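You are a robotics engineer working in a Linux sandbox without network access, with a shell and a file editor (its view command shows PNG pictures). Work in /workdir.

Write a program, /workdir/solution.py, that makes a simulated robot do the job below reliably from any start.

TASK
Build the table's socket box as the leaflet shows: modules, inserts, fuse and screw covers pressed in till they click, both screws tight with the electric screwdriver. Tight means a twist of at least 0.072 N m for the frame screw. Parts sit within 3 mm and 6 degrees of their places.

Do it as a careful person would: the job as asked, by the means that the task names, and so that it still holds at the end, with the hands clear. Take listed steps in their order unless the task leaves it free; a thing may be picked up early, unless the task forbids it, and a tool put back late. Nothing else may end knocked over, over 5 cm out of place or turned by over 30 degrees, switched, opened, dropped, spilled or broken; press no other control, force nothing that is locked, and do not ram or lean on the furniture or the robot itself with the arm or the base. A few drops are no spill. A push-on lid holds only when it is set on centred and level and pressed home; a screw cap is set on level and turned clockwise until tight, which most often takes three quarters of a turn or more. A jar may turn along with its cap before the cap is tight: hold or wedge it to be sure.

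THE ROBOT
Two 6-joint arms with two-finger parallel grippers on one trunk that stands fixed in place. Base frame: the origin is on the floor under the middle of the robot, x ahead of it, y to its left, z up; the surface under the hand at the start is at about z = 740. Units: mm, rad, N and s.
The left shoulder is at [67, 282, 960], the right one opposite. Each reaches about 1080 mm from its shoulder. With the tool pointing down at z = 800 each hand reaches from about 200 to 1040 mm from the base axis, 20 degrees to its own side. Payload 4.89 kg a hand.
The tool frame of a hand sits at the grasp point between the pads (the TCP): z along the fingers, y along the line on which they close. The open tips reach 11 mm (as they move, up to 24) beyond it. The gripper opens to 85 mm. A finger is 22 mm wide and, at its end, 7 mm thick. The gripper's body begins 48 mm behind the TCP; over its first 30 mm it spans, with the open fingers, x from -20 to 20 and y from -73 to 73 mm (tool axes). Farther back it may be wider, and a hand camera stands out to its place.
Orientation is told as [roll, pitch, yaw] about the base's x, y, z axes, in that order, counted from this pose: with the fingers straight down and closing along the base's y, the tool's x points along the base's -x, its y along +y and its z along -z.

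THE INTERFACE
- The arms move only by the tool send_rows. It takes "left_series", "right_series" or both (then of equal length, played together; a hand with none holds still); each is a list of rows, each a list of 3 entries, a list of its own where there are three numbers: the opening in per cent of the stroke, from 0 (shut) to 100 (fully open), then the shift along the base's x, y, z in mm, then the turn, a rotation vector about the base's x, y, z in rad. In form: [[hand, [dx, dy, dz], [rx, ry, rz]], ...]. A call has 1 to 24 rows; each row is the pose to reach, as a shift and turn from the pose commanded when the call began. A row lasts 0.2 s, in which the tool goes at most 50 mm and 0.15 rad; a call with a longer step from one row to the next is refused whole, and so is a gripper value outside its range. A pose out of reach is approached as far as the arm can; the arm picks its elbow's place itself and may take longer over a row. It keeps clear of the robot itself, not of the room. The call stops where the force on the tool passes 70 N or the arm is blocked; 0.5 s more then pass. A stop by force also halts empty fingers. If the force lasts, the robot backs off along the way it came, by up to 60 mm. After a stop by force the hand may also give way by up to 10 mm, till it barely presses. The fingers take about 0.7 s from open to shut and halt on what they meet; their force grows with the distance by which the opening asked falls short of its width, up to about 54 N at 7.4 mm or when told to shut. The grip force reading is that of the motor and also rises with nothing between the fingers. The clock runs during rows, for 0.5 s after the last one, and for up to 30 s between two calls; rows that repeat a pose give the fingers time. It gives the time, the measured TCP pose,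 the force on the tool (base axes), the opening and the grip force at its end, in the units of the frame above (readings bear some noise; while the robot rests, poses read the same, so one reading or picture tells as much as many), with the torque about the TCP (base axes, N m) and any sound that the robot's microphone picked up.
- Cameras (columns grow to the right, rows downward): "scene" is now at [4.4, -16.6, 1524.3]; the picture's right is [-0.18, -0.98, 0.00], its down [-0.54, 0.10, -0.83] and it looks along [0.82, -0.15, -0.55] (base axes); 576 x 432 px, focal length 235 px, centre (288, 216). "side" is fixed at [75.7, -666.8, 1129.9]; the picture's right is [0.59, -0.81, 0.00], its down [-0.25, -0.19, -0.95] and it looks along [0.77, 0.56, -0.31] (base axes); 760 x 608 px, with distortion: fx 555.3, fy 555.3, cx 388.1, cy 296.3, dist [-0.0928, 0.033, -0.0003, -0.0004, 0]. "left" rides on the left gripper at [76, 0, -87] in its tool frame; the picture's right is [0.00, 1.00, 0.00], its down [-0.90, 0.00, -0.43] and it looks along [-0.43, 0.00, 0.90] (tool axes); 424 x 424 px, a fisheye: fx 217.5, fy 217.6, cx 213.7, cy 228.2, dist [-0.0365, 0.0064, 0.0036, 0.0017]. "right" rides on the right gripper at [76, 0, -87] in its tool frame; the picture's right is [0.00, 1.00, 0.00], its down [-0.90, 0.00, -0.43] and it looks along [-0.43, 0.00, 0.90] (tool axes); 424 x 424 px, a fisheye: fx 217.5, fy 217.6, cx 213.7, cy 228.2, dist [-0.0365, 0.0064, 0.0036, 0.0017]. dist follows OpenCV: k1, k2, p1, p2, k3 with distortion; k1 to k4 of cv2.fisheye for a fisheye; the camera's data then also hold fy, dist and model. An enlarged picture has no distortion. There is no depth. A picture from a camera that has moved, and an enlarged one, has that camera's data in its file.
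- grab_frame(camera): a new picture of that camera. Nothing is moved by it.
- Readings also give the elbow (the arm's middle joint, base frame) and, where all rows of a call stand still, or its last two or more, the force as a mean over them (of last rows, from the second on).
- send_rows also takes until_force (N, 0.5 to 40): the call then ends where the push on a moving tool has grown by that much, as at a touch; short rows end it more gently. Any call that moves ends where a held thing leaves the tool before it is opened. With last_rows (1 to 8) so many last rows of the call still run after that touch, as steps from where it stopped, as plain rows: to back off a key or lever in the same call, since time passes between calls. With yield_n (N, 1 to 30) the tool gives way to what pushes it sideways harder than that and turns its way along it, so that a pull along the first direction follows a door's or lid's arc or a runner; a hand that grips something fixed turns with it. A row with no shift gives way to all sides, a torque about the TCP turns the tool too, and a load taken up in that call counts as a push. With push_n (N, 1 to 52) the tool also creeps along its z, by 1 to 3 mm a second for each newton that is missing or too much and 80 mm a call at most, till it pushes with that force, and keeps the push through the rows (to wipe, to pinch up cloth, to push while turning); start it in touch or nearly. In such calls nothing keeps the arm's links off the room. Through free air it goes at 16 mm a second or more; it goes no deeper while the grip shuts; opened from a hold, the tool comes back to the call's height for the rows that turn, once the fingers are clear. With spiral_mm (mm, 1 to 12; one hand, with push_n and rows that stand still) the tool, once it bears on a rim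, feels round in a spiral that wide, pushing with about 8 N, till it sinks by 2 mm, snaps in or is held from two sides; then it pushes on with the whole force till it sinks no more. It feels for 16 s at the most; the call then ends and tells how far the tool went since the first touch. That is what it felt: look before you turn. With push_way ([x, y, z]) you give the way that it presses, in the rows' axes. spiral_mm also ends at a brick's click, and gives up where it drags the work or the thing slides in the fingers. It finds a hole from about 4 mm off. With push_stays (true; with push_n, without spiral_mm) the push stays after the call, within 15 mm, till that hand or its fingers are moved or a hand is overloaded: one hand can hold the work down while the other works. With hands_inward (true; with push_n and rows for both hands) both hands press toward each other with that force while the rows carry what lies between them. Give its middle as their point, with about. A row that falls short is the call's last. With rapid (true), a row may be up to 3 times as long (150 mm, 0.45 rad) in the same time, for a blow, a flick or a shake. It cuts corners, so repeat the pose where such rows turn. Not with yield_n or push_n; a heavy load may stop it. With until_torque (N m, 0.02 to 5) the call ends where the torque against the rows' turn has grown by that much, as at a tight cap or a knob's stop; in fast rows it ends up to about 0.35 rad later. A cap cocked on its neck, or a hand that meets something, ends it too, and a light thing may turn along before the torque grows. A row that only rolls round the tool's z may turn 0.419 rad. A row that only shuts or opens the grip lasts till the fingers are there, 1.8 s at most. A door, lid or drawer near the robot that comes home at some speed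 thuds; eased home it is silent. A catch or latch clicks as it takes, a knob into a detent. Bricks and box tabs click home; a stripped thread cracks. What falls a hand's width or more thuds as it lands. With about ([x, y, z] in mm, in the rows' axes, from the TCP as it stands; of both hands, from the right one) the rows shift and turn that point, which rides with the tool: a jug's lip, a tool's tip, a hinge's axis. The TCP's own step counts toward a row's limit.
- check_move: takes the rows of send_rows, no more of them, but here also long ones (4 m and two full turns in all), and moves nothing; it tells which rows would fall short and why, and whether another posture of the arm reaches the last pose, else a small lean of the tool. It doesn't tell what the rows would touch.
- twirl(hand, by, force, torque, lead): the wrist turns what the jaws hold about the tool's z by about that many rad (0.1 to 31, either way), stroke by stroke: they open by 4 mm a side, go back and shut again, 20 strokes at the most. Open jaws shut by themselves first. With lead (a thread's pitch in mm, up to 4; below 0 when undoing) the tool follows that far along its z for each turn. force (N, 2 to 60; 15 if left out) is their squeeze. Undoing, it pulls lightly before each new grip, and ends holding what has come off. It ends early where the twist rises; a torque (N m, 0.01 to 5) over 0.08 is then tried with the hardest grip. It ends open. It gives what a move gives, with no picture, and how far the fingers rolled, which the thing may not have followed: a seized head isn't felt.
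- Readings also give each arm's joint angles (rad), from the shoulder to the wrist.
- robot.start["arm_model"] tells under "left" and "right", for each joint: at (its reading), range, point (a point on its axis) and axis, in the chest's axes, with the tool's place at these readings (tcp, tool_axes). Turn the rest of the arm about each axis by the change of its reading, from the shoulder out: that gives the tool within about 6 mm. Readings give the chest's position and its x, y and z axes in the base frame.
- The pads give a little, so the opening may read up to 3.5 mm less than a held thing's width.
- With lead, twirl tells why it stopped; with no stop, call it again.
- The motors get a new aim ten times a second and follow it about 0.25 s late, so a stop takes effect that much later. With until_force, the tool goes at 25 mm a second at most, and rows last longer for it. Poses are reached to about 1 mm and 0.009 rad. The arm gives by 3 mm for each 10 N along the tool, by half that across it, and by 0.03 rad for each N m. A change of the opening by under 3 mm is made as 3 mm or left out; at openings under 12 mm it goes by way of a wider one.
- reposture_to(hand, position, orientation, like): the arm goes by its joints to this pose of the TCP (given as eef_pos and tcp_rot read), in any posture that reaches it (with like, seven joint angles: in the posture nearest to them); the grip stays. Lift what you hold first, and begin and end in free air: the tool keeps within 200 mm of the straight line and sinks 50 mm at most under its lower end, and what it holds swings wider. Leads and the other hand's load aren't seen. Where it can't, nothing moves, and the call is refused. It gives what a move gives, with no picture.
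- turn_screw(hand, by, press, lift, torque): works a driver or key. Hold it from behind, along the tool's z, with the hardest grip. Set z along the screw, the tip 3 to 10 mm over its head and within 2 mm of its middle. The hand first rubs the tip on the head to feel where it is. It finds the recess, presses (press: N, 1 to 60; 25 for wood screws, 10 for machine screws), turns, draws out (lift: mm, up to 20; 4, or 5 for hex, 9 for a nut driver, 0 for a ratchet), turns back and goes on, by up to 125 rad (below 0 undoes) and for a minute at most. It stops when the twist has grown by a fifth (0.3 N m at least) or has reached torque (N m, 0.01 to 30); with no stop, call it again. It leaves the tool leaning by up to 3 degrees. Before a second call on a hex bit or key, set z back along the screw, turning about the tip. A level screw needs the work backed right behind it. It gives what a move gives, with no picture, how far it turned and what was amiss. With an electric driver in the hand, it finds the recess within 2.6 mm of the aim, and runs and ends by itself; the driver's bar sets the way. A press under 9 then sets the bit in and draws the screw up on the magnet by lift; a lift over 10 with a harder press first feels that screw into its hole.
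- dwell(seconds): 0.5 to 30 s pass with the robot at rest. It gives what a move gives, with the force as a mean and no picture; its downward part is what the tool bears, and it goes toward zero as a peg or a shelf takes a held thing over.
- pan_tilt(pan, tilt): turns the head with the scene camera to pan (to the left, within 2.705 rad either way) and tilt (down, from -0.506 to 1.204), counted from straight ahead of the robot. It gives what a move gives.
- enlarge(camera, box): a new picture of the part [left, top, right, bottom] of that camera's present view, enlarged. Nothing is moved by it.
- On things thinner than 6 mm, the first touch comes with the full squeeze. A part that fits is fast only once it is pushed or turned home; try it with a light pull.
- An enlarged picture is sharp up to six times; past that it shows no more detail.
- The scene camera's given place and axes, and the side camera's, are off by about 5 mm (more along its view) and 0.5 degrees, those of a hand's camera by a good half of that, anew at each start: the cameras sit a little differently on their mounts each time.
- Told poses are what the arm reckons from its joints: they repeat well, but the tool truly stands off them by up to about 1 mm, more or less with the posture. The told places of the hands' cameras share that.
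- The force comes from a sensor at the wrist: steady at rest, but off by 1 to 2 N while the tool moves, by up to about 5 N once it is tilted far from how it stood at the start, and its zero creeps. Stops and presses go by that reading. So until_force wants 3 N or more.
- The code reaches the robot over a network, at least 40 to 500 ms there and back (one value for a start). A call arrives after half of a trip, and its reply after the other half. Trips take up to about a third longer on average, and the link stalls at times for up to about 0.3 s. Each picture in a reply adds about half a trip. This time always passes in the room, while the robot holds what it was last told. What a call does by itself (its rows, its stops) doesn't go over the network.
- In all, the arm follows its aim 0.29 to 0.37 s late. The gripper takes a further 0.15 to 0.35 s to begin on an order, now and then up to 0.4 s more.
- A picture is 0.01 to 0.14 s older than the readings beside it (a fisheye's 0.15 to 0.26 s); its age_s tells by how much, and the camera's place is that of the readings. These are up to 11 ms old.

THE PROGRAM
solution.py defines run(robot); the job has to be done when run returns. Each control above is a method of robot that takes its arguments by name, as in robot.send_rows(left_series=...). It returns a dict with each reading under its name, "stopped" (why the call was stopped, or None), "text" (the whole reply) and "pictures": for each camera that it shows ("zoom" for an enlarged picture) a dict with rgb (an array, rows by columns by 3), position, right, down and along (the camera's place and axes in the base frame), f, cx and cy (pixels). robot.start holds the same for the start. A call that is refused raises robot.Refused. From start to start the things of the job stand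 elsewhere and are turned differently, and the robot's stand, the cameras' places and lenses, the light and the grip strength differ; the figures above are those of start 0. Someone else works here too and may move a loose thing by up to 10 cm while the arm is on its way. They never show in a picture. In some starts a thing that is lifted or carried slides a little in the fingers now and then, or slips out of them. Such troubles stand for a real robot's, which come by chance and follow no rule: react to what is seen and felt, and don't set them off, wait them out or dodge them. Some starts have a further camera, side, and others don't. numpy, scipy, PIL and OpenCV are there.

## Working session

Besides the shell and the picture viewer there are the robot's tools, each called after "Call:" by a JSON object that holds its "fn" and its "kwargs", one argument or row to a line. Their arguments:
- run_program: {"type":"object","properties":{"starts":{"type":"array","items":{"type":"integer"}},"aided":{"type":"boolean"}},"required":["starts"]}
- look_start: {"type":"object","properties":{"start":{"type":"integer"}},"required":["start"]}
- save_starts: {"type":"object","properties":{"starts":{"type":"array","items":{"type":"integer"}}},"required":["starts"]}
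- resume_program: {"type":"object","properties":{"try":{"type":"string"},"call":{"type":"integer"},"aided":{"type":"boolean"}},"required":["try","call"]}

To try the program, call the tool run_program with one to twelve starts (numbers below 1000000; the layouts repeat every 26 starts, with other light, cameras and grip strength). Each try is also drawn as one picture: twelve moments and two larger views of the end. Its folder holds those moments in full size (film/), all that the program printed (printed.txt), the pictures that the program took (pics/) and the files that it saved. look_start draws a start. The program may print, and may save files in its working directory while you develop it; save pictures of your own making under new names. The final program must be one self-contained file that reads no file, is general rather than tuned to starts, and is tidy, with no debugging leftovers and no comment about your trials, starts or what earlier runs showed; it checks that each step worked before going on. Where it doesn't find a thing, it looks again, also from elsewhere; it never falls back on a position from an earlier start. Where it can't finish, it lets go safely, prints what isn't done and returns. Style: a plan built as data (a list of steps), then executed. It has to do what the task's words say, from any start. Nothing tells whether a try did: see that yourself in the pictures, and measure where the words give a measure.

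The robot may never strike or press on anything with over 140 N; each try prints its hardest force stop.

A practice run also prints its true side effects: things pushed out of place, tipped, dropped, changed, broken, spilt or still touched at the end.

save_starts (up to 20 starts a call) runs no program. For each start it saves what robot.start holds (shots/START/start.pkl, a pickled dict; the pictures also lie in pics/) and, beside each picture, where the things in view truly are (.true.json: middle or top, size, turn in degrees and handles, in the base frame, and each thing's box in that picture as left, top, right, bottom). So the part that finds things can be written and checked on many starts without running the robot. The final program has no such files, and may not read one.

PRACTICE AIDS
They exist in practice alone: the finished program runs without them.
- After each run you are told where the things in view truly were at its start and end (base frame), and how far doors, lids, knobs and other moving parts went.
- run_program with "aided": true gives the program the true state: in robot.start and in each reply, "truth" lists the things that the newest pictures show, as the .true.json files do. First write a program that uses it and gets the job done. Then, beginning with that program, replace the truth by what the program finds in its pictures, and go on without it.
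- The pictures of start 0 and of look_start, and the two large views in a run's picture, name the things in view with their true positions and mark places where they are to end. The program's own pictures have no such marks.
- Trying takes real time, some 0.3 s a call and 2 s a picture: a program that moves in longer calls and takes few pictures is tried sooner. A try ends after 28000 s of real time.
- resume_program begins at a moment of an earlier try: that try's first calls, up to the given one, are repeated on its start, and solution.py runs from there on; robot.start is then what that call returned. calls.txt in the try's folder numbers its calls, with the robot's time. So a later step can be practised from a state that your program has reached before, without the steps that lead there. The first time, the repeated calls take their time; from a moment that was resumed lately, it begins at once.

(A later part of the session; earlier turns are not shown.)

```bash
cd /workdir && cat src/40_vision.py
```

```text
# ----------------------------------------------------------------------------
# Vision: laying shapes over pictures
# ----------------------------------------------------------------------------

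def sample(image, pixels):
    """The image's values at these pixels, which have the form (rows, columns, 2)."""
    return cv2.remap(image, np.float32(pixels), None, cv2.INTER_LINEAR, borderMode=cv2.BORDER_REPLICATE)


# Tint (log of red and of blue over green), its tolerance, and the range of the log brightness,
# all in a light that gives the table its usual green and the brightness 1.
TABLE_GREEN = np.array([0.86, 1.0, 0.87])
COLOURS = {
    "table": (-0.15, -0.14, 0.07, -0.9, 0.4), "aluminium": (-0.03, 0.0, 0.08, -0.8, 2.0),
    "white": (-0.01, -0.03, 0.08, -0.15, 2.0), "grey": (-0.03, 0.01, 0.08, -0.9, 0.15),
    "black": (0.0, 0.01, 0.13, -4.0, 0.0), "hole": (0.0, -0.1, 0.5, -5.0, -0.45),
    "steel": (-0.08, -0.07, 0.14, -3.0, 2.0),
    "beige": (0.08, -0.22, 0.1, -0.6, 0.7), "wood": (0.2, -0.42, 0.14, -1.1, 0.5),
    "teal": (-0.85, 0.0, 0.15, -1.5, 0.5), "green": (-0.65, -0.5, 0.15, -1.6, 0.4),
    "blue": (-0.45, 0.52, 0.17, -1.5, 0.5), "purple": (0.2, 0.45, 0.17, -1.6, 0.4),
    "yellow": (0.12, -1.05, 0.17, -1.2, 0.6), "orange": (0.6, -0.78, 0.2, -1.2, 0.6),
    "red": (1.0, -0.08, 0.2, -1.3, 0.6), "label": (0.13, -1.4, 0.4, -2.0, 1.0),
}


def table_colour(rgb, expected):
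    """The colour of the table in this picture: that of the pixels with about the expected tint."""
    pixels = cv2.blur(rgb, (3, 3))[::4, ::4].reshape(-1, 3) + 3.0
    tint = np.log(pixels / expected)
    alike = np.linalg.norm(tint - tint.mean(1, keepdims=True), axis=1) < 0.06
    return np.median(pixels[alike], 0) if alike.mean() > 0.1 else expected


def colour_map(picture, name):
    """How well each pixel has this colour, from 0 to 1."""
    if name.startswith("not "):
        return 1 - colour_map(picture, name[4:])
    cache = picture.cache
    if name == "edge" and name not in cache:
        cache[name] = np.minimum(1.6 * edge_maps(picture, 8).max(0), 1)
    if "tint" not in cache:
        even = (cv2.GaussianBlur(np.float32(picture.rgb), (0, 0), 0.8) + 3) * np.float32(
            TABLE_GREEN / table_colour(picture.rgb, picture.table))
        cache["tint"], cache["light"] = np.log(even[..., ::2] / even[..., 1:2]), np.log(even.mean(2))
    if name not in cache:
        *usual, tolerance, darkest, lightest = COLOURS[name]
        usual, tint, light = np.float32(usual), cache["tint"], cache["light"]
        if usual @ usual > 0.22:        # glare and shade pale or deepen a strong colour
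            usual = usual * np.clip(tint @ usual / (usual @ usual), 0.55, 2.0)[..., None]
        match = np.clip(2 - 1.5 * np.linalg.norm(tint - usual, axis=2) / tolerance, 0, 1)
        match *= np.clip(0.5 + 5 * np.minimum(light - darkest, lightest - light), 0, 1)
        if name == "steel":             # it mirrors the table, and shows by its glints and shades
            patchy = np.abs(light - cv2.medianBlur(light, 5)) + np.abs(light - cv2.blur(light, (11, 11)))
            match *= np.clip(cv2.blur(patchy, (3, 3)) / 0.06 - 0.5, 0, 1)
        cache[name] = match
    return cache[name]


def hand_boxes(opening):
    """The gripper as boxes in the tool frame, for what it hides."""
    half, tip, boxes = opening / 2, tip_length(opening), Boxes.between((-38, -42, -130), (32, 42, -62))
    boxes += Boxes.between((-20, -30, -70), (20, 30, -48))
    for sign in (-1, 1):
        boxes += Boxes.between((-11, sign * (half + 0.3), tip - 38), (11, sign * (half + 7.5), tip - 1))
        boxes += Boxes.between((-8, sign * (half + 7), tip - 38), (8, sign * (half + 13.5), tip - 4))
        boxes += Boxes.between((-19, sign * (half - 1), tip - 56), (19, sign * (half + 30), tip - 38))
        boxes += Boxes.between((-19, sign * (half * 0.4 + 2), -70), (19, sign * (half + 40), tip - 56))
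    return boxes


class View:
    """A picture together with what stands in the way in it."""

    def __init__(self, picture, others=Boxes()):
        self.picture = picture
        self.blockers = (others + hand_boxes(picture.opening).moved(picture.tool)).grown(0.5)

    def _shown(self, shape, place, local, normals):
        """Which of these surface points of the placed shape are in sight."""
        points, eye = apply(place, local), self.picture.eye
        shown = self.picture.inside(self.picture.project(points))
        blockers = self.blockers.near(np.vstack([points[shown], eye]), 0)
        shown[shown] = ~(shape.boxes.grown(-0.2).hide((local + 0.4 * normals)[shown], point_of(inverse(place), eye))
                         | blockers.hide(points[shown], eye))
        return shown

    def outline(self, shape, place):
        """The shape's visible edges: their points, their normals in the picture, their weights."""
        centres, ways, first, second, radius, clear = np.split(shape.edges, (3, 6, 9, 12, 13), 1)
        sight = unit(point_of(inverse(place), self.picture.eye) - centres)
        a, b = (first * sight).sum(1, keepdims=True), (second * sight).sum(1, keepdims=True)
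        crease = (a > 0) & (b > 0)
        normals = unit(np.where(crease, first + second, first * abs(b) + second * abs(a)))
        weights = np.where(crease, clear * (np.minimum(a, b) > 0.12), 1.0 * ((a > 0) | (b > 0)))[:, 0]
        keep = (weights > 0.05) & (np.abs((ways * sight).sum(1)) < 0.95)
        local = centres + radius * normals
        keep[keep] = self._shown(shape, place, local[keep], (normals * (1 + radius))[keep])
        points = apply(place, local[keep])
        along = unit(self.picture.project(points + ways[keep] @ place[:3, :3].T) - self.picture.project(points))
        return points, along[:, ::-1] * (1, -1), weights[keep]

    def spots(self, shape, place):
        """The shape's visible spots of colour."""
        local, normals = shape.spots[:, :3], shape.spots[:, 3:]
        keep = (unit(point_of(inverse(place), self.picture.eye) - local) * normals).sum(1) > 0.3
        keep[keep] = self._shown(shape, place, local[keep], normals[keep])
        return apply(place, local[keep]), shape.colours[keep]

    def tells(self, shape, place):
        """For each of the shape's visible tells, how well it has its colour."""
        eye = point_of(inverse(place), self.picture.eye)
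        return [look_up(colour_map(self.picture, colour)[None], 0, self.picture.project(point_of(place, point)))
                for point, normal, colour in shape.tells
                if unit(eye - point) @ normal > 0.25 and self._shown(shape, place, point[None], normal[None])[0]]

    def edge_offsets(self, pixels, across, reach):
        """How far along `across` the nearest good edge lies from each pixel, and how clear it is."""
        if "smooth" not in self.picture.cache:
            self.picture.cache["smooth"] = cv2.GaussianBlur(np.float32(self.picture.rgb), (0, 0), 0.7)
        offsets = np.arange(-math.ceil(reach) - 2, math.ceil(reach) + 2.1, 0.5)
        lines = pixels[:, None] + offsets[:, None] * across[:, None]
        along = (across[:, ::-1] * (1, -1))[:, None]
        profile = sum(sample(self.picture.cache["smooth"], lines + k * along) for k in (-2, 0, 2)) / 3
        slope = np.linalg.norm(profile[:, 4:] - profile[:, :-4], axis=2)
        contrast = slope / (profile[:, 2:-2].mean(2) + 40)
        offsets = offsets[2:-2]
        peak = np.zeros(slope.shape, bool)
        peak[:, 1:-1] = (slope[:, 1:-1] >= slope[:, :-2]) & (slope[:, 1:-1] > slope[:, 2:])
        clarity = peak * contrast ** 2 / (contrast ** 2 + 0.09 ** 2)
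        best = (clarity * contrast ** 0.3 * np.exp(-(offsets / reach) ** 2))[:, 1:-1].argmax(1) + 1
        rows = np.arange(len(pixels))
        before, top, after = (slope[rows, best + k] for k in (-1, 0, 1))
        fraction = np.clip(0.5 * (after - before) / np.maximum(2 * top - before - after, 1e-6), -1, 1)
        return offsets[best] + 0.5 * fraction, clarity[rows, best]


def firmness(axis, slide, spin, lift, lean):
    """Weights for a thing that lies against a plane: it may slide and spin in it, but hardly leave it."""
    normal = np.outer(axis, axis)
    weights = np.zeros((6, 6))
    weights[:3, :3] = normal / lift ** 2 + (np.eye(3) - normal) / slide ** 2
    weights[3:, 3:] = normal / spin ** 2 + (np.eye(3) - normal) / lean ** 2
    return weights


def fit(sights, guess, prior, reaches=(6, 4, 3, 2, 2), expected=None):
    """Moves a shape from the guess till its edges lie on those of the pictures.

    sights: pairs of a view and the shape that it shows. Gives the pose and the share of the
    edges that were found.
    """
    place, support, pivot = guess, 0.0, None
    expected = guess if expected is None else expected
    for reach in reaches:
        outlines = [(view, *view.outline(shape, place)) for view, shape in sights]
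        outlines = [outline for outline in outlines if len(outline[1]) > 5]
        if not outlines:
            return guess, 0.0
        if pivot is None:
            pivot = point_of(inverse(place), np.vstack([outline[1] for outline in outlines]).mean(0))
        middle, rows = point_of(place, pivot), []
        for view, points, across, weights in outlines:
            picture = view.picture
            pixels = picture.project(points)
            offsets, clarity = view.edge_offsets(pixels, across, reach)
            slopes = np.stack([((picture.project(points + 0.01 * e) - pixels) * across).sum(1) / 0.01
                               for e in (X, Y, Z)], 1)
            noise = math.hypot(0.4, 0.05 * picture.scale(middle))
            rows.append(np.column_stack([slopes, np.cross(points - middle, slopes), offsets]) / noise)
            rows[-1] = np.column_stack([rows[-1], weights, clarity])
        rows = np.vstack(rows)
        jacobian, offsets, weights, clarity = rows[:, :6], rows[:, 6], rows[:, 7], rows[:, 8]
        astray = np.concatenate([point_of(expected, pivot) - middle,
                                 turn_vector(expected[:3, :3] @ place[:3, :3].T)])
        twist = np.zeros(6)
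        for width in (2.0 * reach, 1.2 * reach, 0.7 * reach, 0.7 * reach):
            trust = weights * clarity / (1 + ((offsets - jacobian @ twist) / width) ** 2) ** 2
            weighted = jacobian.T * trust * min(1, 60 / weights.sum())
            twist = np.linalg.solve(weighted @ jacobian + prior, weighted @ offsets + prior @ astray)
        place = twisted(place, twist, middle)
        support = np.average(clarity / (1 + ((offsets - jacobian @ twist) / 3) ** 4), weights=weights)
    return place, support


def edge_maps(picture, spread):
    """For eight directions, how clear an edge runs within `spread` pixels of each pixel."""
    if ("edges", spread) not in picture.cache:
        smooth = cv2.GaussianBlur(np.float32(picture.rgb), (0, 0), 0.8)
        slopes = np.stack([cv2.Sobel(smooth, -1, *order) / 4 for order in ((1, 0), (0, 1))], -1)
        energy = (slopes ** 2).sum(-1)
        main = np.take_along_axis(slopes, energy.argmax(2)[..., None, None], 2)[:, :, 0]
        contrast = energy.sum(2) / (smooth.mean(2) + 40) ** 2
        angle, maps = np.arctan2(main[..., 1], main[..., 0]), []
        for k in range(8):
            clarity = contrast / (contrast + 0.14 ** 2) * np.cos(angle - np.float32(k * math.pi / 8)) ** 6
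            clarity = cv2.dilate(clarity, np.ones((spread // 2 * 2 + 1,) * 2))
            maps.append(cv2.GaussianBlur(clarity, (0, 0), 0.3 + 0.35 * spread))
        picture.cache["edges", spread] = np.stack(maps)
    return picture.cache["edges", spread]


def look_up(maps, layers, pixels):
    columns, rows = np.moveaxis(np.rint(pixels).astype(int), -1, 0)
    return maps[layers, rows.clip(0, maps.shape[1] - 1), columns.clip(0, maps.shape[2] - 1)]


def search(sights, places, shifts, step):
    """Tries every one of the places with every shift, and gives the pose that matches best."""
    best, most = places[0], -1.0
    for place in places:
        edges, colours = [np.zeros((len(shifts), 0))], [np.zeros((len(shifts), 0))]
        for view, shape in sights:
            picture = view.picture
            points, across, weights = view.outline(shape, place)
            if len(points) > 5:
                few = np.flatnonzero(weights > 0.5)[::len(points) // 150 + 1]
                layers = np.rint(np.arctan2(across[few, 1], across[few, 0]) * 8 / math.pi).astype(int) % 8
                spread = min((1, 2, 4, 8), key=lambda n: abs(n - step * picture.scale(points.mean(0))))
                pixels = picture.project(points[few] + shifts[:, None])
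                edges.append(look_up(edge_maps(picture, spread), layers, pixels))
            points, names = view.spots(shape, place)
            for name in set(names):
                pixels = picture.project(points[names == name][::len(points) // 80 + 1] + shifts[:, None])
                colours.append(look_up(colour_map(picture, name)[None], 0, pixels))
        scores = sum(found.sum(1) / (found.shape[1] + 2) for found in map(np.hstack, (edges, colours)))
        if scores.max() > most:
            best, most = shifted(place, shifts[scores.argmax()]), scores.max()
    return best


def grid(axes, reach, step):
    """Shifts along these axes, up to `reach` either way."""
    steps = np.linspace(-reach, reach, 2 * math.ceil(reach / step) + 1)
    return np.array(list(itertools.product(steps, repeat=len(axes)))) @ np.array(axes)


def colour_share(sights, place, only=None):
    """The share of the shape's visible spots (or of those of one colour) that look as they should."""
    found = [np.zeros(0)]
    for view, shape in sights:
        points, names = view.spots(shape, place)
        for name in set(names) & {only} if only else set(names):
            pixels = view.picture.project(points[names == name])
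            found.append(look_up(colour_map(view.picture, name)[None], 0, pixels))
    found = np.concatenate(found)
    return found.sum() / (len(found) + 0.5)


def locate(shape, guess, views, reach, swing, axis=Z, lift=1.0, lean=0.005):
    """Finds a shape that may be `reach` mm and `swing` rad from the guess, square to the axis.

    Gives its pose, and a score from 0 to 1 for how well the pictures bear it out.
    """
    sights = [(view, shape) for view in views]
    points = np.vstack([view.outline(shape, guess)[0] for view in views] + [np.zeros((0, 3))])
    if len(points) < 10:
        return guess, 0.0
    middle = points.mean(0)
    size = np.linalg.norm(np.cross(points - middle, axis), axis=1).mean() * 1.3
    finest = 1.5 / max(view.picture.scale(middle) for view in views)
    first = unit(np.cross(axis, guess[:3, np.abs(axis @ guess[:3, :3]).argmin()]))
    place, step = guess, max(reach / 8, finest, size * swing / 40)
    while True:
        angles = grid([[1]], min(swing, math.pi), 1.5 * step / size)
        places = [twisted(place, np.concatenate([np.zeros(3), angle * axis]), middle) for angle in angles]
        place = search(sights, places, grid([first, np.cross(axis, first)], reach, step), step)
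        if step < 2.5 * finest:
            break
        reach, swing, step = 1.5 * step, min(swing, 2 * step / size), max(step / 3, finest)
    place, support = fit(sights, place, firmness(axis, 3.0, 3.0 / size, min(lift, shape.size / 80), min(lean, 0.6 / shape.size)))
    glare = 0.4 if finest < 0.5 else 0.0        # from close by, glare may wash out a thing's colour
    return place, math.sqrt(support * max(colour_share(sights, place), glare))


def recognise(kind, shape, guesses, views, reach, before, trust=0.0):
    """Tells which way round a thing lies, near one of the guesses; the first counts `trust` more.

    Gives its pose, its score, and by how much that way leads the next best.
    Of ways that look the same, the one that is nearest to its pose `before` is taken.
    """
    def apart(a, b):
        return min(gap(twin, b)[1] for twin in a @ kind.alike())

    ways = []
    for guess in guesses:
        found, _ = locate(shape, guess, views, reach, kind.swing(guess))
        for quarter in range(4):
            place = twisted(found, quarter * math.pi / 2 * np.eye(6)[5], point_of(found, shape.middle))
            if all(apart(place, other) > 0.3 for _, _, other in ways):
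                place, _ = locate(shape, place, views, 2, 0.02)
                fits = [(view, *locate(shape, place, [view], 1.5, 0.01)) for view in views]
                score = np.mean([score for _, _, score in fits if score] or 0)
                tells = [match - 0.5 for view, seen, _ in fits for match in view.tells(kind.shape, seen)]
                weight = 20 * score + 7 * sum(tells) / (len(tells) + 2) - 0.2 * apart(place, before)
                ways.append((weight + trust * (guess is guesses[0]), score, place))
    ways.sort(key=lambda way: -way[0])
    if DEBUG: print([(round(w, 1), round(s, 2), round(math.degrees(apart(p, DEBUG[0])))) for w, s, p in ways[:4]])
    weight, score, place = ways[0]
    twins = place @ kind.alike()[:None if kind.symmetry else 1]
    return min(twins, key=lambda twin: gap(twin, before)[1]), score, weight - (ways + [(0,)])[1][0]


def locate_held(shape, guess, views):
    """Finds a shape between the fingers, where it may have slid and swung; gives its pose and support."""
    sights, picture = [(view, shape) for view in views], views[0].picture
    closing, slack = picture.tool[:3, 1], max(1, gap(picture.tool, guess)[0] / 40)
    snug = firmness(closing, 0.1, 0.001, 0.1, 0.001) / slack ** 2
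    place, support = fit(sights, guess, snug)
    if support < 0.7:
        across = unit(np.cross(closing, guess[:3, 3] - picture.eye))
        nearby = search(sights, [guess], grid([across], 2, 0.2), 0.2)
        place, support = max((place, support), fit(sights, nearby, snug, expected=guess), key=lambda pair: pair[1])
    if support < 0.7:
        slid, _ = locate(shape, guess, views, 9, min(0.35, 25 / shape.size), closing, 0.1, 0.001)
        slid, better = fit(sights, slid, firmness(closing, 1, 0.02, 0.1, 0.001), (3, 2, 2), guess)
        if better > max(support + 0.15, 0.65):
            return slid, better
    return place, support


def locate_in(pictures, others, shape, guess, swing):
    """Locates a shape in those of the pictures that show most of it."""
    views = [View(picture, others) for picture in pictures]
    shown = np.array([len(view.outline(shape, guess)[0]) for view in views])
    order = [k for k in np.argsort(-shown)[:2 if shape.size < 150 else 6] if shown[k] > 0.3 * shown.max()]
    return locate(shape, guess, [views[k] for k in order], min(4 + shape.size / 9, 16), swing)


class TopView:
    """The table as seen from above, put together from several pictures."""
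    CELL = 2.0
    ORIGIN, CELLS = np.array([480.0, -760.0]), (380, 760)

    def __init__(self, pictures, known):
        self.pictures, self.known = pictures, known
        self.clear = [self._clear(picture) for picture in pictures]
        table, self.coverage = self.colour("table", TABLE)
        self.bare = table > 0.5
        _, patches = cv2.connectedComponents(cv2.morphologyEx(np.uint8(self.bare), cv2.MORPH_OPEN, np.ones((11, 11))))
        largest = np.bincount(patches.ravel(), patches.ravel() > 0).argmax()
        self.on_table = cv2.fillConvexPoly(np.zeros(self.CELLS, np.uint8),
                                           cv2.convexHull(cv2.findNonZero(np.uint8(patches == largest))), 1)

    def inland(self, points):
        """How far these points lie from the table's edge."""
        depth = cv2.distanceTransform(np.pad(self.on_table[1:-1, 1:-1], 1), cv2.DIST_L2, 3) * self.CELL
        return look_up(depth[None], 0, ((points[..., :2] - self.ORIGIN) / self.CELL)[..., ::-1])

    def _clear(self, picture):
        """The pixels that show neither the hand nor a thing that is known already."""
        clear = np.ones(picture.rgb.shape[:2], np.float32)
        for corners in (self.known.grown(2) + hand_boxes(picture.opening).moved(picture.tool)).corners():
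            if ((corners - picture.eye) @ picture.place[:3, 2]).min() > 5:
                cv2.fillConvexPoly(clear, cv2.convexHull(np.int32(picture.project(corners))), 0)
        return clear

    def colour(self, name, level):
        """For each cell, how well it has this colour, and how many pictures show it."""
        to_base = np.array([[0, self.CELL, self.ORIGIN[0]], [self.CELL, 0, self.ORIGIN[1]], [0, 0, level]])
        total = np.zeros(self.CELLS + (2,), np.float32)
        for picture, clear in zip(self.pictures, self.clear):
            lens = np.array([[picture.f, 0, picture.centre[0]], [0, picture.f, picture.centre[1]], Z])
            warp = lens @ picture.place[:3, :3].T @ (to_base - np.outer(picture.eye, Z))
            layers = cv2.GaussianBlur(np.dstack([colour_map(picture, name) * clear, clear]), (0, 0),
                                      0.4 * self.CELL * picture.f / (picture.eye[2] - level))
            ahead = warp[2, 0] * np.arange(self.CELLS[1]) + warp[2, 1] * np.arange(self.CELLS[0])[:, None]
            total += (ahead + warp[2, 2] > 0)[..., None] * cv2.warpPerspective(
                layers, warp, self.CELLS[::-1], flags=cv2.INTER_LINEAR | cv2.WARP_INVERSE_MAP)
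        return total[..., 0] / np.maximum(total[..., 1], 0.5), total[..., 1]

    def candidates(self, kind, shape, rest, count):
        """The poses at which the table shows a patch of the shape's main colour and its form, and how well."""
        points, normals, height = shape.spots[:, :3], shape.spots[:, 3:], kind.height(rest)
        shown = (normals @ rest[2] > 0.3) & ~shape.boxes.grown(-0.2).hide(points + 0.4 * normals, 1e5 * rest[2])
        name = Counter(shape.colours[shown]).most_common(1)[0][0]
        spots = points[shown & (shape.colours == name)] @ rest.T
        colour, _ = self.colour(name, TABLE + height + spots[:, 2].mean())
        size, moat = np.linalg.norm(spots[:, :2], axis=1).max(), 2 + 2 * shape.spacing + 0.3 * height
        half = math.ceil((size + moat + 8) / self.CELL)
        best, headings = np.zeros(self.CELLS, np.float32), np.zeros(self.CELLS)
        for angle in np.arange(0, math.tau, min(8 / size, 0.5)):
            inner = np.zeros((2 * half + 1,) * 2, np.float32)
            np.add.at(inner, tuple(np.int32(np.rint((spots @ turn(angle * Z).T)[:, :2] / self.CELL) + half).T), 1)
            away = cv2.distanceTransform(np.uint8(inner == 0), cv2.DIST_L2, 3) * self.CELL
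            outer = (away > moat) & (away < moat + 8)
            match = cv2.filter2D(colour, -1, inner / inner.sum() - 0.7 * outer / outer.sum(),
                                 borderType=cv2.BORDER_CONSTANT)
            headings[match > best] = angle
            best = np.maximum(best, match)
        if height < 6:      # what is so low has bare table all round it
            ring = cv2.circle(np.zeros((17, 17), np.float32), (8, 8), 8, 1)
            best *= cv2.filter2D(np.float32(self.bare), -1, ring / ring.sum())
        best *= cv2.erode(self.on_table, np.ones((5, 25)), borderValue=0) | (size > 100)
        for _ in range(count):
            cell = np.unravel_index(best.argmax(), best.shape)
            if best[cell] < 0.15:
                return
            spot = [*(self.ORIGIN + self.CELL * np.array(cell)), TABLE + height]
            yield pose(spot, turn(headings[cell] * Z) @ rest), best[cell]
            cv2.circle(best, (int(cell[1]), int(cell[0])), int(min(size, 30) / self.CELL + 4), 0, -1)

    def find(self, kind, shape, rests):
        """The best match for this shape in the pictures: its pose and its score."""
        best, most = (None, 0.0), 0.0
        for found, match in self.candidates(kind, shape, kind.rests[0], 3):
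            for guess in kind.laid(found, rests) if match > most else ():
                place, score = locate_in(self.pictures, self.known, shape, guess, kind.swing(guess))
                if score * match > most and score > kind.seen:
                    best, most = (place, score), score * match
        return best


def calibrate(arm):
    """Finds where the hand's camera truly sits, by the open fingers in its picture."""
    picture = arm.photo(point_of(arm.tool, (0, 0, 0)), 62)
    mount = picture.place = inverse(picture.tool) @ picture.place
    view = View(picture)
    view.blockers = Boxes()
    sights = [(view, finger_shape())]
    fingers = search(sights, [pose()], grid([X, Y, Z], 10, 0.9), 0.9)
    fingers, support = fit(sights, fingers, firmness(Z, 3, 0.004, 3, 0.004), expected=pose())
    if support > 0.8:
        arm.camera_fix = inverse(arm.mount) @ inverse(fingers) @ mount
    return support > 0.8
```

```bash
cd /workdir && cat src/50_motion.py src/55_bench.py
```

```text
# ----------------------------------------------------------------------------
# Moving clear of things
# ----------------------------------------------------------------------------

ROOM_HALF_WIDTH = 770.0


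def balls_floor(tool, balls):
    """The height of the hand's lowest point."""
    return (apply(tool, balls[:, :3])[:, 2] - balls[:, 3]).min()


def gaps(centres, radii, boxes):
    """For each set of balls, how near it comes to a box, to the table or to the room's sides."""
    if not centres.size:
        return np.zeros(centres.shape[:-2])
    nearest = np.minimum(centres[..., 2] - TABLE, ROOM_HALF_WIDTH - np.abs(centres[..., 1]))
    limit = (nearest - radii).min(-1, keepdims=True).clip(0, 36) + radii
    return (np.minimum(nearest, boxes.near(centres, limit.max()).distance(centres, limit)) - radii).min(-1)


def clearance(side, tools, balls, boxes):
    """How near the arm comes to things at each tool pose; minus infinity where it doesn't reach."""
    posture = Posture(side, tools)
    ok, out = posture.ok, np.full(len(tools), -np.inf)
    out[ok] = np.minimum(gaps(apply(tools[ok], balls[:, :3]), balls[:, 3], boxes),
                         gaps(posture.centres[ok], posture.radii, boxes))
    return out


def route(side, start, goal, balls, boxes, height, vias):
    """Rows that lead to the goal clear of everything, slowly where things are near, and if they can, over the vias.

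    On its way across, the hand keeps `height` mm over the table, above things that may have been moved.
    """
    ends = np.stack([start, goal])
    rolls, room = Posture(side, ends).roll, clearance(side, ends, balls, boxes).clip((-40, -3), 12)
    turning = abs(rolls[1] - rolls[0]) + np.linalg.norm(goal[:3, 2] - start[:3, 2])
    homeward = unit((ARM_BASE * [1, SIDES[side], 1] - ends[:, :3, 3]) * [1, 1, 0])
    detours = itertools.product((0, 12, 25, 45, 70, 110, 160, 230, 300), (0, 25, 70, 150, 260))
    detours = [(rise, pull, ()) for rise, pull in sorted(detours, key=lambda detour: detour[0] + 1.2 * detour[1])]
    for rise, pull, stations in [(rise, 0, vias) for rise in (0, 12, 25, 45, 70) if len(vias)] + detours:
        first, last = ends[:, :3, 3] + pull * homeward
        level = max(min(first[2], last[2]), TABLE + height) + rise
        over = np.array([first, *((x, y, level) for x, y in stations), last])
        over[:, 2] = np.maximum(over[:, 2], level)
        corners = np.stack([start[:3, 3], *over, goal[:3, 3]])
        lengths = np.linalg.norm(np.diff(corners, axis=0), axis=1) + 1e-3
        lengths[1:-1] *= 1 + 120 * turning / lengths[1:-1].sum()
        marks = np.concatenate([[0], lengths.cumsum()])
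        along = np.linspace(0, marks[-1], int(marks[-1] / 4) + 2)
        share = np.interp(along, marks[[1, -2]], (0, 1))
        places = np.stack([np.interp(along, marks, column) for column in corners.T], 1)
        tools = rolled_tools(side, places, start[:3, 2] + share[:, None] * (goal[:3, 2] - start[:3, 2]),
                             rolls[0] + share * (rolls[1] - rolls[0]))
        wanted = np.minimum(np.minimum(room[0] + 0.15 * along, room[1] + 0.15 * along[::-1]), 12) - 1
        check = (along > 8) if not Posture(side, start).ok else along >= 0
        if (clearance(side, tools[check][::5], balls, boxes) < wanted[check][::5]).any():
            continue
        free = clearance(side, tools, balls, boxes)
        if (free >= wanted)[check].all():
            steps = np.linalg.norm(np.diff(places, axis=0), axis=1)
            turns = np.linalg.norm(turn_vector(tools[1:, :3, :3] @ tools[:-1, :3, :3].swapaxes(1, 2)), axis=1)
            pace = np.clip(1.2 * np.maximum(free[1:], 0), 10, 42)
            time = np.concatenate([[0], np.maximum(steps / pace, turns / 0.115).cumsum()])
            rows = np.searchsorted(time, np.linspace(0, time[-1], math.ceil(time[-1]) + 1)[1:-1])
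            return [*tools[rows], goal, goal]
    return None


@lru_cache(None)
def leanings():
    """Tool axes in every direction, upright or leaning about the fingers' closing line."""
    yaws, tilts = np.radians(np.arange(0, 360, 15)), np.radians(np.arange(-45, 61, 15))
    return (turn(yaws[:, None] * Z)[:, None] @ turn(tilts[:, None] * Y) @ DOWN).reshape(-1, 3, 3)


# ----------------------------------------------------------------------------
# The bench: what is known about the things, and how to go and look at them
# ----------------------------------------------------------------------------

THINGS = ["leaflet", "stand", "driver", "housing", "frame", "block", "switch", "mains 1", "mains 2",
          "charger", "grey carrier", "beige carrier", "inlet", "grommet", "fuse", "blue insert",
          "yellow insert", "purple insert", "green insert", "cover 1", "cover 2", "screw 1", "screw 2"]
DRIVER_SEAT = pose([0, 0, 82.5 - BIT])
LOOKING_DISTANCE = 165.0


class Thing:
    """One thing on the table. Once it sits in another, or in a hand, it goes where that one goes."""

    def __init__(self, name):
        self.name, self.kind = name, KINDS[name.rstrip(" 12")]
        self.base, self.seat = None, None
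        self.keyed = False      # whether it must keep its heading, although it looks the same either way
        self.clicked = False
        self.upset = False      # whether it is in doubt which way up it lies
        self.last = None        # its pose when it got lost

    @property
    def place(self):
        return self.seat if self.base is None else self.base.place @ self.seat

    @property
    def root(self):
        return self if self.base is None else self.base.root

    def alike(self):
        return self.kind.alike()[:1 if self.keyed else None]

    def put(self, place, base=None):
        self.base, self.seat = base, place if base is None else inverse(base.place) @ place

    def lose(self):
        self.last, self.upset, self.keyed = self.place, True, False
        self.put(None)

    def is_on(self, other):
        return self is other or isinstance(self.base, Thing) and self.base.is_on(other)


class Bench:
    def __init__(self, robot):
        self.arms = {side: Arm(robot, side) for side in SIDES}
        self.head = Head(robot)
        self.things = {name: Thing(name) for name in THINGS}
        self.top = None

    def __getitem__(self, name):
        return self.things[name]

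    def boxes(self, *without):
        """The bulk of all known things but these, and what sits on them."""
        known = [thing for thing in self.things.values()
                 if thing.seat is not None and not any(map(thing.is_on, without))]
        return sum((thing.kind.shape.boxes.moved(thing.place) for thing in known), Boxes())

    def whole(self, thing):
        """The thing's shape together with all that sits on it."""
        shape = Shape(thing.kind.shape.spacing).add(thing.kind.shape, pose())
        for other in self.things.values():
            if other.base is thing:
                shape.add(self.whole(other), other.seat)
        return shape

    def travel(self, arm, goal):
        """Takes the hand to the goal through free air; the other arm keeps out of the way."""
        for other in self.arms.values():
            if other is not arm:
                self.park(other)
        self._go(arm, goal)

    def spread(self, arm, opening):
        """Opens or shuts the empty hand, where there is room for that."""
        balls = np.vstack([hand_balls(round(arm.opening)), hand_balls(opening)])
        if abs(arm.opening - opening) > 1:
            if clearance(arm.side, arm.aim[None], balls, self.boxes())[0] < 3:
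                self.park(arm)
            arm.grip(opening)

    def park(self, arm):
        self._go(arm, pose([460, -450 * SIDES[arm.side], 1050], DOWN))

    def bare_way(self, thing, goal):
        """Two points by which a small thing is carried to the goal over bare table, so that a slip does least harm."""
        if thing.kind.shape.size > 100:
            return ()
        ground = np.dstack([*np.meshgrid(np.arange(480, 1240, 8), np.arange(-760, 760, 8), indexing="ij"), np.full((95, 190), TABLE + 5)])
        reach = thing.kind.shape.size / 3 + 25
        housing = self["housing"].kind.shape.boxes.moved(self["housing"].place)
        risk = 1 + sum(weight * (1 - room / reach).clip(0, 1) for weight, room in (
            (6, self.boxes(thing).distance(ground)), (12, housing.distance(ground)), (12, self.top.inland(ground))))
        points = np.vstack([thing.place[:2, 3], goal[:2], ground[18:58:4, 20:172:4, :2].reshape(-1, 2)])
        legs = points[:, None] + np.linspace(0.02, 0.98, 25)[:, None, None, None] * (points - points[:, None])
        costs = (look_up(risk[None], 0, (legs - ground[0, 0, :2])[..., ::-1] / 8).mean(0)
                 * np.linalg.norm(points - points[:, None], axis=-1))
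        total = costs[0, :, None] + costs + costs[:, 1]
        return points[[k for k in np.unravel_index(total.argmin(), total.shape) if k > 1]]

    def _go(self, arm, goal):
        distance, angle = gap(goal, arm.aim)
        if distance < 1 and angle < 0.01:
            return
        balls, boxes = hand_balls(round(arm.opening)), self.boxes(arm.held)
        if arm.held:
            load = apply(arm.held.seat, self.whole(arm.held).boxes.points())
            balls = np.vstack([balls, np.pad(load, ((0, 0), (0, 1)))])
        vias = self.bare_way(arm.held, point_of(goal, arm.held.seat[:3, 3])) if arm.held and distance > 60 else ()
        rows = route(arm.side, arm.aim, goal, balls, boxes, 0 if arm.held else 90, vias)
        if rows is None:
            raise Trouble(f"the {arm.side} arm finds no free way")
        near = sum(distance < 45 and angle < 0.01 for distance, angle in (gap(row, goal) for row in rows[1:]))
        near *= balls_floor(goal, balls) < TABLE + 70       # low down, it may meet a thing that has been moved
        if not (arm.send(rows[:len(rows) - near]) and arm.send(rows[len(rows) - near:], until_force=9)):
            raise Trouble(f"the {arm.side} arm did not get through ({arm.stopped})")
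        if gap(arm.tool, goal)[0] > 2.5:
            arm.reach(goal)

    def _overview(self, offset):
        """Pictures of the whole table from above; the cameras are set up on the way."""
        pictures = []
        for side, arm in self.arms.items():
            stations = [(770, 0.0, 715, y) for y in (520, 312, 104)] + [(900, 0.25, 955, y) for y in (104, 312, 520)]
            taken, ready = [], arm.table is not None
            self.spread(arm, STROKE)
            for x, lean, target, y in stations:
                y = offset - y * SIDES[side]
                self.travel(arm, pose([x - abs(offset) / 2, y, 1035], turn(-lean * Y) @ DOWN))
                ready = ready or calibrate(arm)
                taken.append(arm.photo(np.array([target, y, TABLE + 10]), 165))
            arm.table = np.median([picture.rgb[120:300:4, 120:300:4] for picture in taken], (0, 1, 2)) + 3
            for picture in taken:
                picture.table, picture.place = arm.table, arm.camera(picture.tool)
            pictures += taken
        return pictures

    def survey(self, offset=0.0):
        """Finds every loose thing: first where it was, else anywhere on the table."""
        pictures = self._overview(offset)
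        self.top = TopView(pictures, Boxes())
        loose = [thing for thing in self.things.values() if thing.base is None]
        for thing in loose:
            if thing.seat is not None:
                place, score = locate_in(pictures, self.boxes(thing), self.whole(thing), thing.place,
                                         min(thing.kind.swing(thing.place), 0.1))
                thing.put(place)
                if score < thing.kind.seen:
                    thing.lose()
        for thing in loose:
            if thing.name == "driver" and thing.seat is None:
                stand = self["stand"]
                stand.put(stand.place @ stand.kind.alike()[int(stand.place[1, 0] > 0)])
                thing.put(stand.place @ DRIVER_SEAT, stand)
            elif thing.seat is None:
                place, score = TopView(pictures, self.boxes()).find(thing.kind, self.whole(thing), thing.kind.rests * thing.upset)
                note(f"found {thing.name} {score:.2f} {place is not None and place[:3, 3].round()}") if score < 0.6 or thing.upset else None
                thing.put(place)

    def viewpoint(self, thing, points, directions):
        """An arm, its pose and one of the points to see the thing at, as nearly as can be from its direction."""
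        boxes, others, best = self.boxes(), self.boxes(thing), (np.inf, None)
        for (side, arm), angle in itertools.product(self.arms.items(), (0.4, 0.15)):
            sight = np.array([-math.sin(angle), 0, math.cos(angle)])
            for point, direction in zip(points, directions):
                eyes = point - LOOKING_DISTANCE * leanings() @ sight
                tools = pose(eyes - leanings() @ arm.mount[:3, 3], leanings())
                costs = (np.arccos((unit(eyes - point) @ direction).clip(-1, 1)) + 0.1 * (arm.aim[0, 3] < 500)
                         + 0.03 * np.abs(Posture(side, tools).roll - Posture(side, arm.aim).roll)
                         + 0.1 * np.arccos(-tools[:, 2, 2].clip(-1, 1)))
                order = [k for k in np.argsort(costs) if costs[k] < best[0]]
                free = clearance(side, tools[order], hand_balls(STROKE), boxes) > 12
                corners, close = point + 5 * np.array([X, -X, Y, -Y]) + 2 * Z, others.near(point, LOOKING_DISTANCE)
                for k in itertools.compress(order, free):
                    cost = costs[k] + close.hide(corners, eyes[k]).mean()
                    best = min(best, (cost, (arm, tools[k], point)), key=lambda pair: pair[0])
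        if best[1] is None:
            raise Trouble(f"there is no place to see the {thing.name} from")
        return best[1]

    def look_at(self, thing, points, directions, margin):
        """Views of the thing from close by, from the handiest of these directions."""
        arm, tool, point = self.viewpoint(thing, points, directions)
        self.travel(arm, tool)
        shape = thing.kind.shape
        points = [point_of(thing.place, shape.middle)] if shape.size < 100 else [point, *apply(thing.place, [-150 * X, 150 * X])]
        self.looking = arm
        return [View(arm.photo(point, min(shape.size / 2 + margin, 90)), self.boxes(thing)) for point in points]

    def inspect(self, thing):
        """Takes a close look at a loose thing: just where it lies, and which way round. In doubt, it looks from all sides."""
        if thing.seat is None:
            raise Trouble(f"the {thing.name} is not in sight")
        kind, shape = thing.kind, self.whole(thing)
        thing.put(kind.rested(thing.place))
        middle, before = point_of(thing.place, shape.middle), thing.place if thing.last is None else thing.last
        tells = [(point_of(thing.place, point), unit(thing.place[:3, :3] @ normal + Z))
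                 for point, normal, _ in kind.shape.tells[:2] if thing.place[2, :3] @ normal > -0.5]
        views = self.look_at(thing, *zip(*(tells or [(middle, Z)])), 10)
        place, score, lead = recognise(kind, shape, [thing.place], views, 6, before)
        note(f"  #{shot(f'inspect {thing.name} {score:.2f}', views[0], shape, thing.place, place)} inspect {thing.name} {score:.2f} lead {lead:.1f} {(place - thing.place)[:3, 3].round(1)} {true_of(self.looking, thing, place)}", 2)
        if thing.upset or lead < 1.2 or score < kind.seen + 0.2 * (len(kind.rests) > 1):
            way = thing.place[:3, np.abs(thing.place[2, :3]).argmin()]
            for side in (way, np.cross(way, Z), -way, np.cross(Z, way)):
                views += self.look_at(thing, [middle], [unit(side + Z)], 24)
            guesses = kind.laid(thing.place, kind.rests)
            place, score, lead = recognise(kind, shape, guesses, views, 24, before, 1.5 * (not thing.upset))
            note(f"  #{[shot(f'round {thing.name} {score:.2f}', view, shape, thing.place, place) for view in views[1:]][0]} round {thing.name} {score:.2f} lead {lead:.1f} {(place - thing.place)[:3, 3].round(1)} {true_of(self.looking, thing, place)}")
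            if score < kind.seen + 0.05:
                thing.lose()
                raise Trouble(f"the {thing.name} is not where it was")
        thing.put(place)
        thing.upset, thing.last = lead < 1.2, None

    def confirm(self, thing, pictures, reach=5.0):
        """Corrects the place of a thing that isn't held by these pictures, if it shows in them."""
        if thing.base is None:
            thing.put(thing.kind.rested(thing.place))
        shape, views = self.whole(thing), [View(picture, self.boxes(thing)) for picture in pictures]
        if sum(len(view.outline(shape, thing.place)[0]) for view in views) < 25:
            return
        place, score = locate(shape, thing.place, views, reach, min(thing.kind.swing(thing.place), 0.1))
        if score < thing.kind.seen + 0.2:
            wider = locate(shape, thing.place, views, 20, min(thing.kind.swing(thing.place), 0.3))
            place, score = wider if wider[1] > score + 0.1 else (place, score)
        note(f"  #{shot(f'confirm {thing.name} {score:.2f}', views[0], shape, thing.place, place)} confirm {thing.name} {score:.2f} {(place - thing.place)[:3, 3].round(1)}", 1 + (score > thing.kind.seen + 0.1))
        if score < thing.kind.seen:
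            raise Trouble(f"the {thing.name} is not where it was")
        thing.put(place, thing.base)
```

```bash
cd /workdir && cat src/60_grasp.py src/80_plan.py
```

```text
# ----------------------------------------------------------------------------
# Choosing grasps. A part that can't be taken straight to its place is set down
# on the way, turned over or within the other arm's reach, and is taken anew
# ----------------------------------------------------------------------------

SPARE = 8.0         # how much wider than a part the fingers open to take it or to let it go
NIP = 2.7           # how far down the fingers reach on an insert that is to go all the way in with them
REGRASP_COST, FITTING_CARE = 1.2, 2.0


@dataclass
class Grasps:
    """Many grasps of one part: the tool's poses in the part's frame, the widths, and how poor each is."""
    tools: np.ndarray
    widths: np.ndarray
    costs: np.ndarray

    def __getitem__(self, which):
        return Grasps(self.tools[which], self.widths[which], self.costs[which])

    def __add__(self, other):
        return Grasps(*map(np.concatenate, zip(astuple(self), astuple(other))))


@lru_cache(None)
def grasp_balls(width):
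    return np.vstack([hand_balls(width + SPARE), hand_balls(width)[:28]])


@lru_cache(None)
def grasps_of(kind):
    rows = []
    for hold in kind.holds:
        face = np.array(list(itertools.product(*(np.arange(a, b + 0.5) for a, b in zip(hold.low, hold.high)))))
        middle, square = face.mean(0), np.cross(hold.closing, X if hold.closing[1] else Y)
        for sign, angle in itertools.product((1, -1), np.radians(np.arange(0, 360, 15))):
            axes = tool_axes(sign * hold.closing, turn(angle * hold.closing) @ square)
            across, _, along = ((face - middle) @ axes).T
            tips = along.min() + np.arange(1, 36, 0.5)
            for aside in (0, -3.5, 3.5, -7, 7):
                beyond = np.hypot(np.maximum(np.abs(across - aside) - 7, 0), np.maximum(along - tips[:, None] + 4, 0))
                shares = (beyond < 3.6).sum(1) / hold.area
                for share in (share for share in (0.65, 0.82, 1.0) if share <= shares.max()):
                    reach = tips[np.argmax(shares >= share)] - tip_length(hold.width)
                    rows.append((pose(middle + axes @ (aside, 0, reach), axes), hold.width,
                                 hold.cost + 2 * (1 - share) ** 2 + 0.01 * abs(aside)))
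    grasps = Grasps(*map(np.array, zip(*rows)))
    room = [(kind.shape.boxes.distance(apply(tool, balls[:, :3])) - balls[:, 3]).min()
            for tool, balls in zip(grasps.tools, (hand_balls(width + SPARE) for width in grasps.widths))]
    return grasps[np.array(room) > 1.5]


def nips_of(kind):
    """Grasps from straight above, by the top edge alone."""
    rows = [(pose((0, 0, kind.tops[0][2] - NIP + tip_length(hold.width)), tool_axes(sign * hold.closing, -Z)), hold.width, 0.0)
            for hold in kind.holds if not hold.closing[2] for sign in (1, -1)]
    return Grasps(*map(np.array, zip(*rows)))


def pose_costs(side, tools, balls, boxes, care=1.0):
    """How awkward each tool pose is: leaning, far off, near other things; infinite if it won't do."""
    costs, lean = np.full(tools.shape[:-2], np.inf), np.arccos(-tools[..., 2, 2].clip(-1, 1))
    fair = (lean < 1.1) & (np.abs(tools[..., 2, 1]) < 0.2)
    fair[fair] = Posture(side, shifted(tools[fair], 35 * Z)).ok
    room = clearance(side, tools[fair], balls, boxes.grown(1.0))
    posture = Posture(side, tools[fair])
    glance = np.maximum(0.75 - tools[fair][:, 2, :3] @ (0.6, 0, -0.8), 0)
    costs[fair] = np.where(room > 0.4, care * (0.5 * lean[fair] ** 2 + 2 * glance ** 2) + 0.6 / (room.clip(0, 15) + 1)
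                           + 0.3 * (np.maximum(posture.stretch - 770, 0) / 38) ** 2
                           + 0.02 * np.abs(posture.roll) + 2 * np.abs(tools[fair][:, 2, 1]), np.inf)
    return costs


def grasp_costs(side, places, grasps, boxes, care=1.0):
    """The cost of each grasp (last index) on a part at each of the places."""
    costs = np.empty(places.shape[:-2] + grasps.widths.shape)
    for width in np.unique(grasps.widths):
        which = grasps.widths == width
        tools = places[..., None, :, :] @ grasps.tools[which]
        costs[..., which] = pose_costs(side, tools, grasp_balls(width), boxes, care)
    return costs


@dataclass
class Move:
    """One arm takes a part from the source to the target, which is its goal or a stop on the way."""
    side: str
    grasp: Grasps
    source: np.ndarray
    target: np.ndarray
    arrives: bool
    cost: float


def free_places(bench, thing, rests, yaws):
    """Where the thing can stand on the table, clear of all else; and how much room it has there."""
    top, kind = bench.top, thing.kind
    cells = np.stack(np.meshgrid(*map(np.arange, top.CELLS), indexing="ij"), -1)
    ground = np.dstack([top.ORIGIN + top.CELL * cells, np.full(top.CELLS, TABLE + 5)])
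    room = np.minimum(bench.boxes(thing).distance(ground), top.inland(ground))
    spots = ground[55:240:8, 160:600:8].reshape(-1, 3)
    way = thing.place[:3, np.abs(thing.place[2, :2]).argmin()]
    places = np.array([pose(spots + (kind.height(rest) - 5) * Z, turn((math.atan2(way[1], way[0]) + yaw) * Z) @ rest)
                       for rest in rests for yaw in yaws])
    under = (apply(places, kind.shape.boxes.corners().reshape(-1, 3) if kind.shape.size < 100
                   else kind.shape.boxes.points(40))[..., :2] - top.ORIGIN) / top.CELL
    return places, look_up(room[None], 0, under[..., ::-1]).min(-1)


def better_rests(thing):
    """The ways in which the thing may be set down, so that it is no farther from upright than now."""
    rests = thing.kind.rests[:3]
    return [rest for rest in rests if rest is rests[0] or rest[2, 2] > max(thing.place[2, 2] - 0.8, -0.5)]


def stops_on_the_way(bench, thing):
    """Poses in which the part may be set down: the roomiest in each square of the table."""
    places, room = free_places(bench, thing, better_rests(thing), np.arange(12) * math.tau / 12)
    squares = (places[0, :, :2, 3] // (90, 110)) @ (100, 1)
    stops = []
    for square, (turned, free) in itertools.product(set(squares), zip(places, room)):
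        free = np.where(squares == square, free, 0)
        stops += [turned[free.argmax()]] if free.max() > 12 else []
    return np.reshape(stops, (-1, 4, 4))


def nearest_stop(bench, arm):
    """Where the arm can set down what it holds, with little effort."""
    thing = arm.held
    stops = (stops_on_the_way(bench, thing)[:, None] @ thing.kind.alike()).reshape(-1, 4, 4)
    tools = stops @ inverse(thing.seat)
    costs = (pose_costs(arm.side, shifted(tools, 3 * Z), grasp_balls(round(arm.opening)), bench.boxes(thing))
             + np.linalg.norm(tools[:, :3, 3] - arm.tool[:3, 3], axis=1) / 1000)
    if not np.isfinite(costs.min(initial=np.inf)):
        raise Trouble(f"there is no place to set the {thing.name} down")
    return stops[costs.argmin()]


def best_of_each(costs, grasps):
    """The best grasp from each of the best directions."""
    order = [k for k in np.argsort(costs) if np.isfinite(costs[k])]
    _, first = np.unique(grasps.tools[order, :3, :3].round(2).reshape(-1, 9) + 0.0, axis=0, return_index=True)
    return np.array(order, int)[np.sort(first)[:14]]


def plan_move(bench, thing, goal, last=None, fall=0.0):
    """The first of the moves that bring the thing to its goal, in one of the `last` grasps if these are given; or None.

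    At a stop on the way, the thing may be let go `fall` mm over the table.
    """
    kind, boxes, grasps = thing.kind, bench.boxes(thing), grasps_of(thing.kind)
    unfit = np.zeros(len(grasps.costs))
    if last:
        grasps, unfit = grasps + last, np.append(unfit + np.inf, np.zeros(len(last.costs)))
    sources, goals = thing.place @ thing.alike(), goal @ thing.alike()
    taking = np.array([grasp_costs(side, sources, grasps, boxes) + grasps.costs for side in SIDES])
    giving = np.array([grasp_costs(side, goals, grasps, boxes, FITTING_CARE) + grasps.costs + unfit for side in SIDES])
    direct = giving.min(1)
    onward = direct.copy()      # for each arm and grasp, the cost from having the part in hand to the end
    if (taking.min(1) + direct).min() > REGRASP_COST + 0.5:
        stops, lifts = stops_on_the_way(bench, thing), sorted({0, fall})
        bare = np.array([[pose([700, -400, TABLE + kind.height(rest) + lift], turn(yaw * Z) @ rest) for yaw in (0, 1.6, 3.1, 4.7)]
                         for rest in better_rests(thing) for lift in lifts])
        stages = [taking.min((0, 1)), *(grasp_costs("right", bare, grasps, Boxes()).min(1) + grasps.costs), direct.min(0)]
        few = np.unique(np.concatenate([best_of_each(a + b, grasps) for a, b in itertools.combinations(stages, 2)]))
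        costs = np.array([[grasp_costs(side, shifted(stops, lift * Z), grasps[few], boxes) + grasps.costs[few]
                           for side in SIDES] for lift in lifts])
        stops, resuming, halting = shifted(stops, fall * Z), costs[0], costs[-1]
        detour = sum(np.linalg.norm(stops[:, :3, 3] - end[:3, 3], axis=1) for end in (thing.place, goal)) / 3000
        for _ in range(3 if halting.size else 0):
            from_stop = (resuming + onward[:, None, few]).min((0, 2)) + detour + REGRASP_COST
            by_stop = halting + from_stop[:, None]
            onward[:, few] = np.minimum(direct[:, few], by_stop.min(1))
    total = taking.min(1) + onward
    if not np.isfinite(total.min()):
        return None
    arm, k = np.unravel_index(total.argmin(), total.shape)
    arrives = onward[arm, k] == direct[arm, k]
    target = goals[giving[arm, :, k].argmin()] if arrives else stops[by_stop[arm, :, few.searchsorted(k)].argmin()]
    return Move(list(SIDES)[arm], grasps[k], sources[taking[arm, :, k].argmin()], target, arrives, total.min())


# ----------------------------------------------------------------------------
# The plan
# ----------------------------------------------------------------------------

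@dataclass
class Step:
    """One step of the job: a skill, the thing that it works on, and where on which other thing that belongs."""
    skill: callable
    thing: str
    base: str = None
    seat: np.ndarray = None

    def __str__(self):
        return f"{self.skill.__name__.replace('_', ' ')} the {self.thing}"

    def perform(self, bench):
        self.skill(bench, bench[self.thing], *([bench[self.base], self.seat] if self.base else []))


PLAN = [
    Step(choose_place, "housing"),
    Step(fit_in, "inlet", "housing", pose((-SLOT_X, 0, 7), turn(math.pi * Z))),
    Step(fit_in, "grommet", "housing", pose((SLOT_X, 0, 7))),
    Step(fit_in, "switch", "housing", pose((BAYS[0], 0, 10))),
    Step(fit_in, "mains 1", "housing", pose((BAYS[1], 0, 10))),
    Step(fit_in, "mains 2", "housing", pose((BAYS[2], 0, 10))),
    Step(fit_in, "charger", "housing", pose((BAYS[3], 0, 10))),
    Step(fit_carrier, "grey carrier", "housing", pose((BAYS[4], 0, 10))),
    Step(fit_carrier, "beige carrier", "housing", pose((BAYS[5], 0, 10))),
    Step(fit_in, "fuse", "switch", pose((FUSE_X, 0, 14))),
    Step(fit_in, "blue insert", "grey carrier", pose((-POCKET_X, 0, 12))),
    Step(fit_in, "yellow insert", "grey carrier", pose((POCKET_X, 0, 12))),
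    Step(fit_in, "purple insert", "beige carrier", pose((-POCKET_X, 0, 12))),
    Step(fit_in, "green insert", "beige carrier", pose((POCKET_X, 0, 12))),
    Step(fit_in, "frame", "housing", pose((0, 0, 25.5))),
    Step(put_in, "screw 1", "frame", pose((-SCREW_X, 0, 3.9))),
    Step(put_in, "screw 2", "frame", pose((SCREW_X, 0, 3.9))),
    Step(tighten, "screw 1", "frame", pose((-SCREW_X, 0, -0.3))),
    Step(tighten, "screw 2", "frame", pose((SCREW_X, 0, -0.3))),
    Step(put_in, "driver", "stand", DRIVER_SEAT),
    Step(fit_in, "cover 1", "frame", pose((-SCREW_X, 0, 10.5))),
    Step(fit_in, "cover 2", "frame", pose((SCREW_X, 0, 10.5))),
]
OFFSETS = (0, 0, 60, -60, 30, -30)     # from how far aside the table is looked over, at each attempt


def carry_out(bench, step):
    """Does the step; after a trouble, with emptied hands and a new look at the table, it tries again."""
    for attempt, offset in enumerate(OFFSETS):
        try:
            if attempt or bench.top is None:
                for arm in bench.arms.values():
                    empty_hand(bench, arm)
                bench.survey(offset)
            step.perform(bench)
            return True
        except Trouble as trouble:
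            print(f"{step}: {trouble}")
    return False
```

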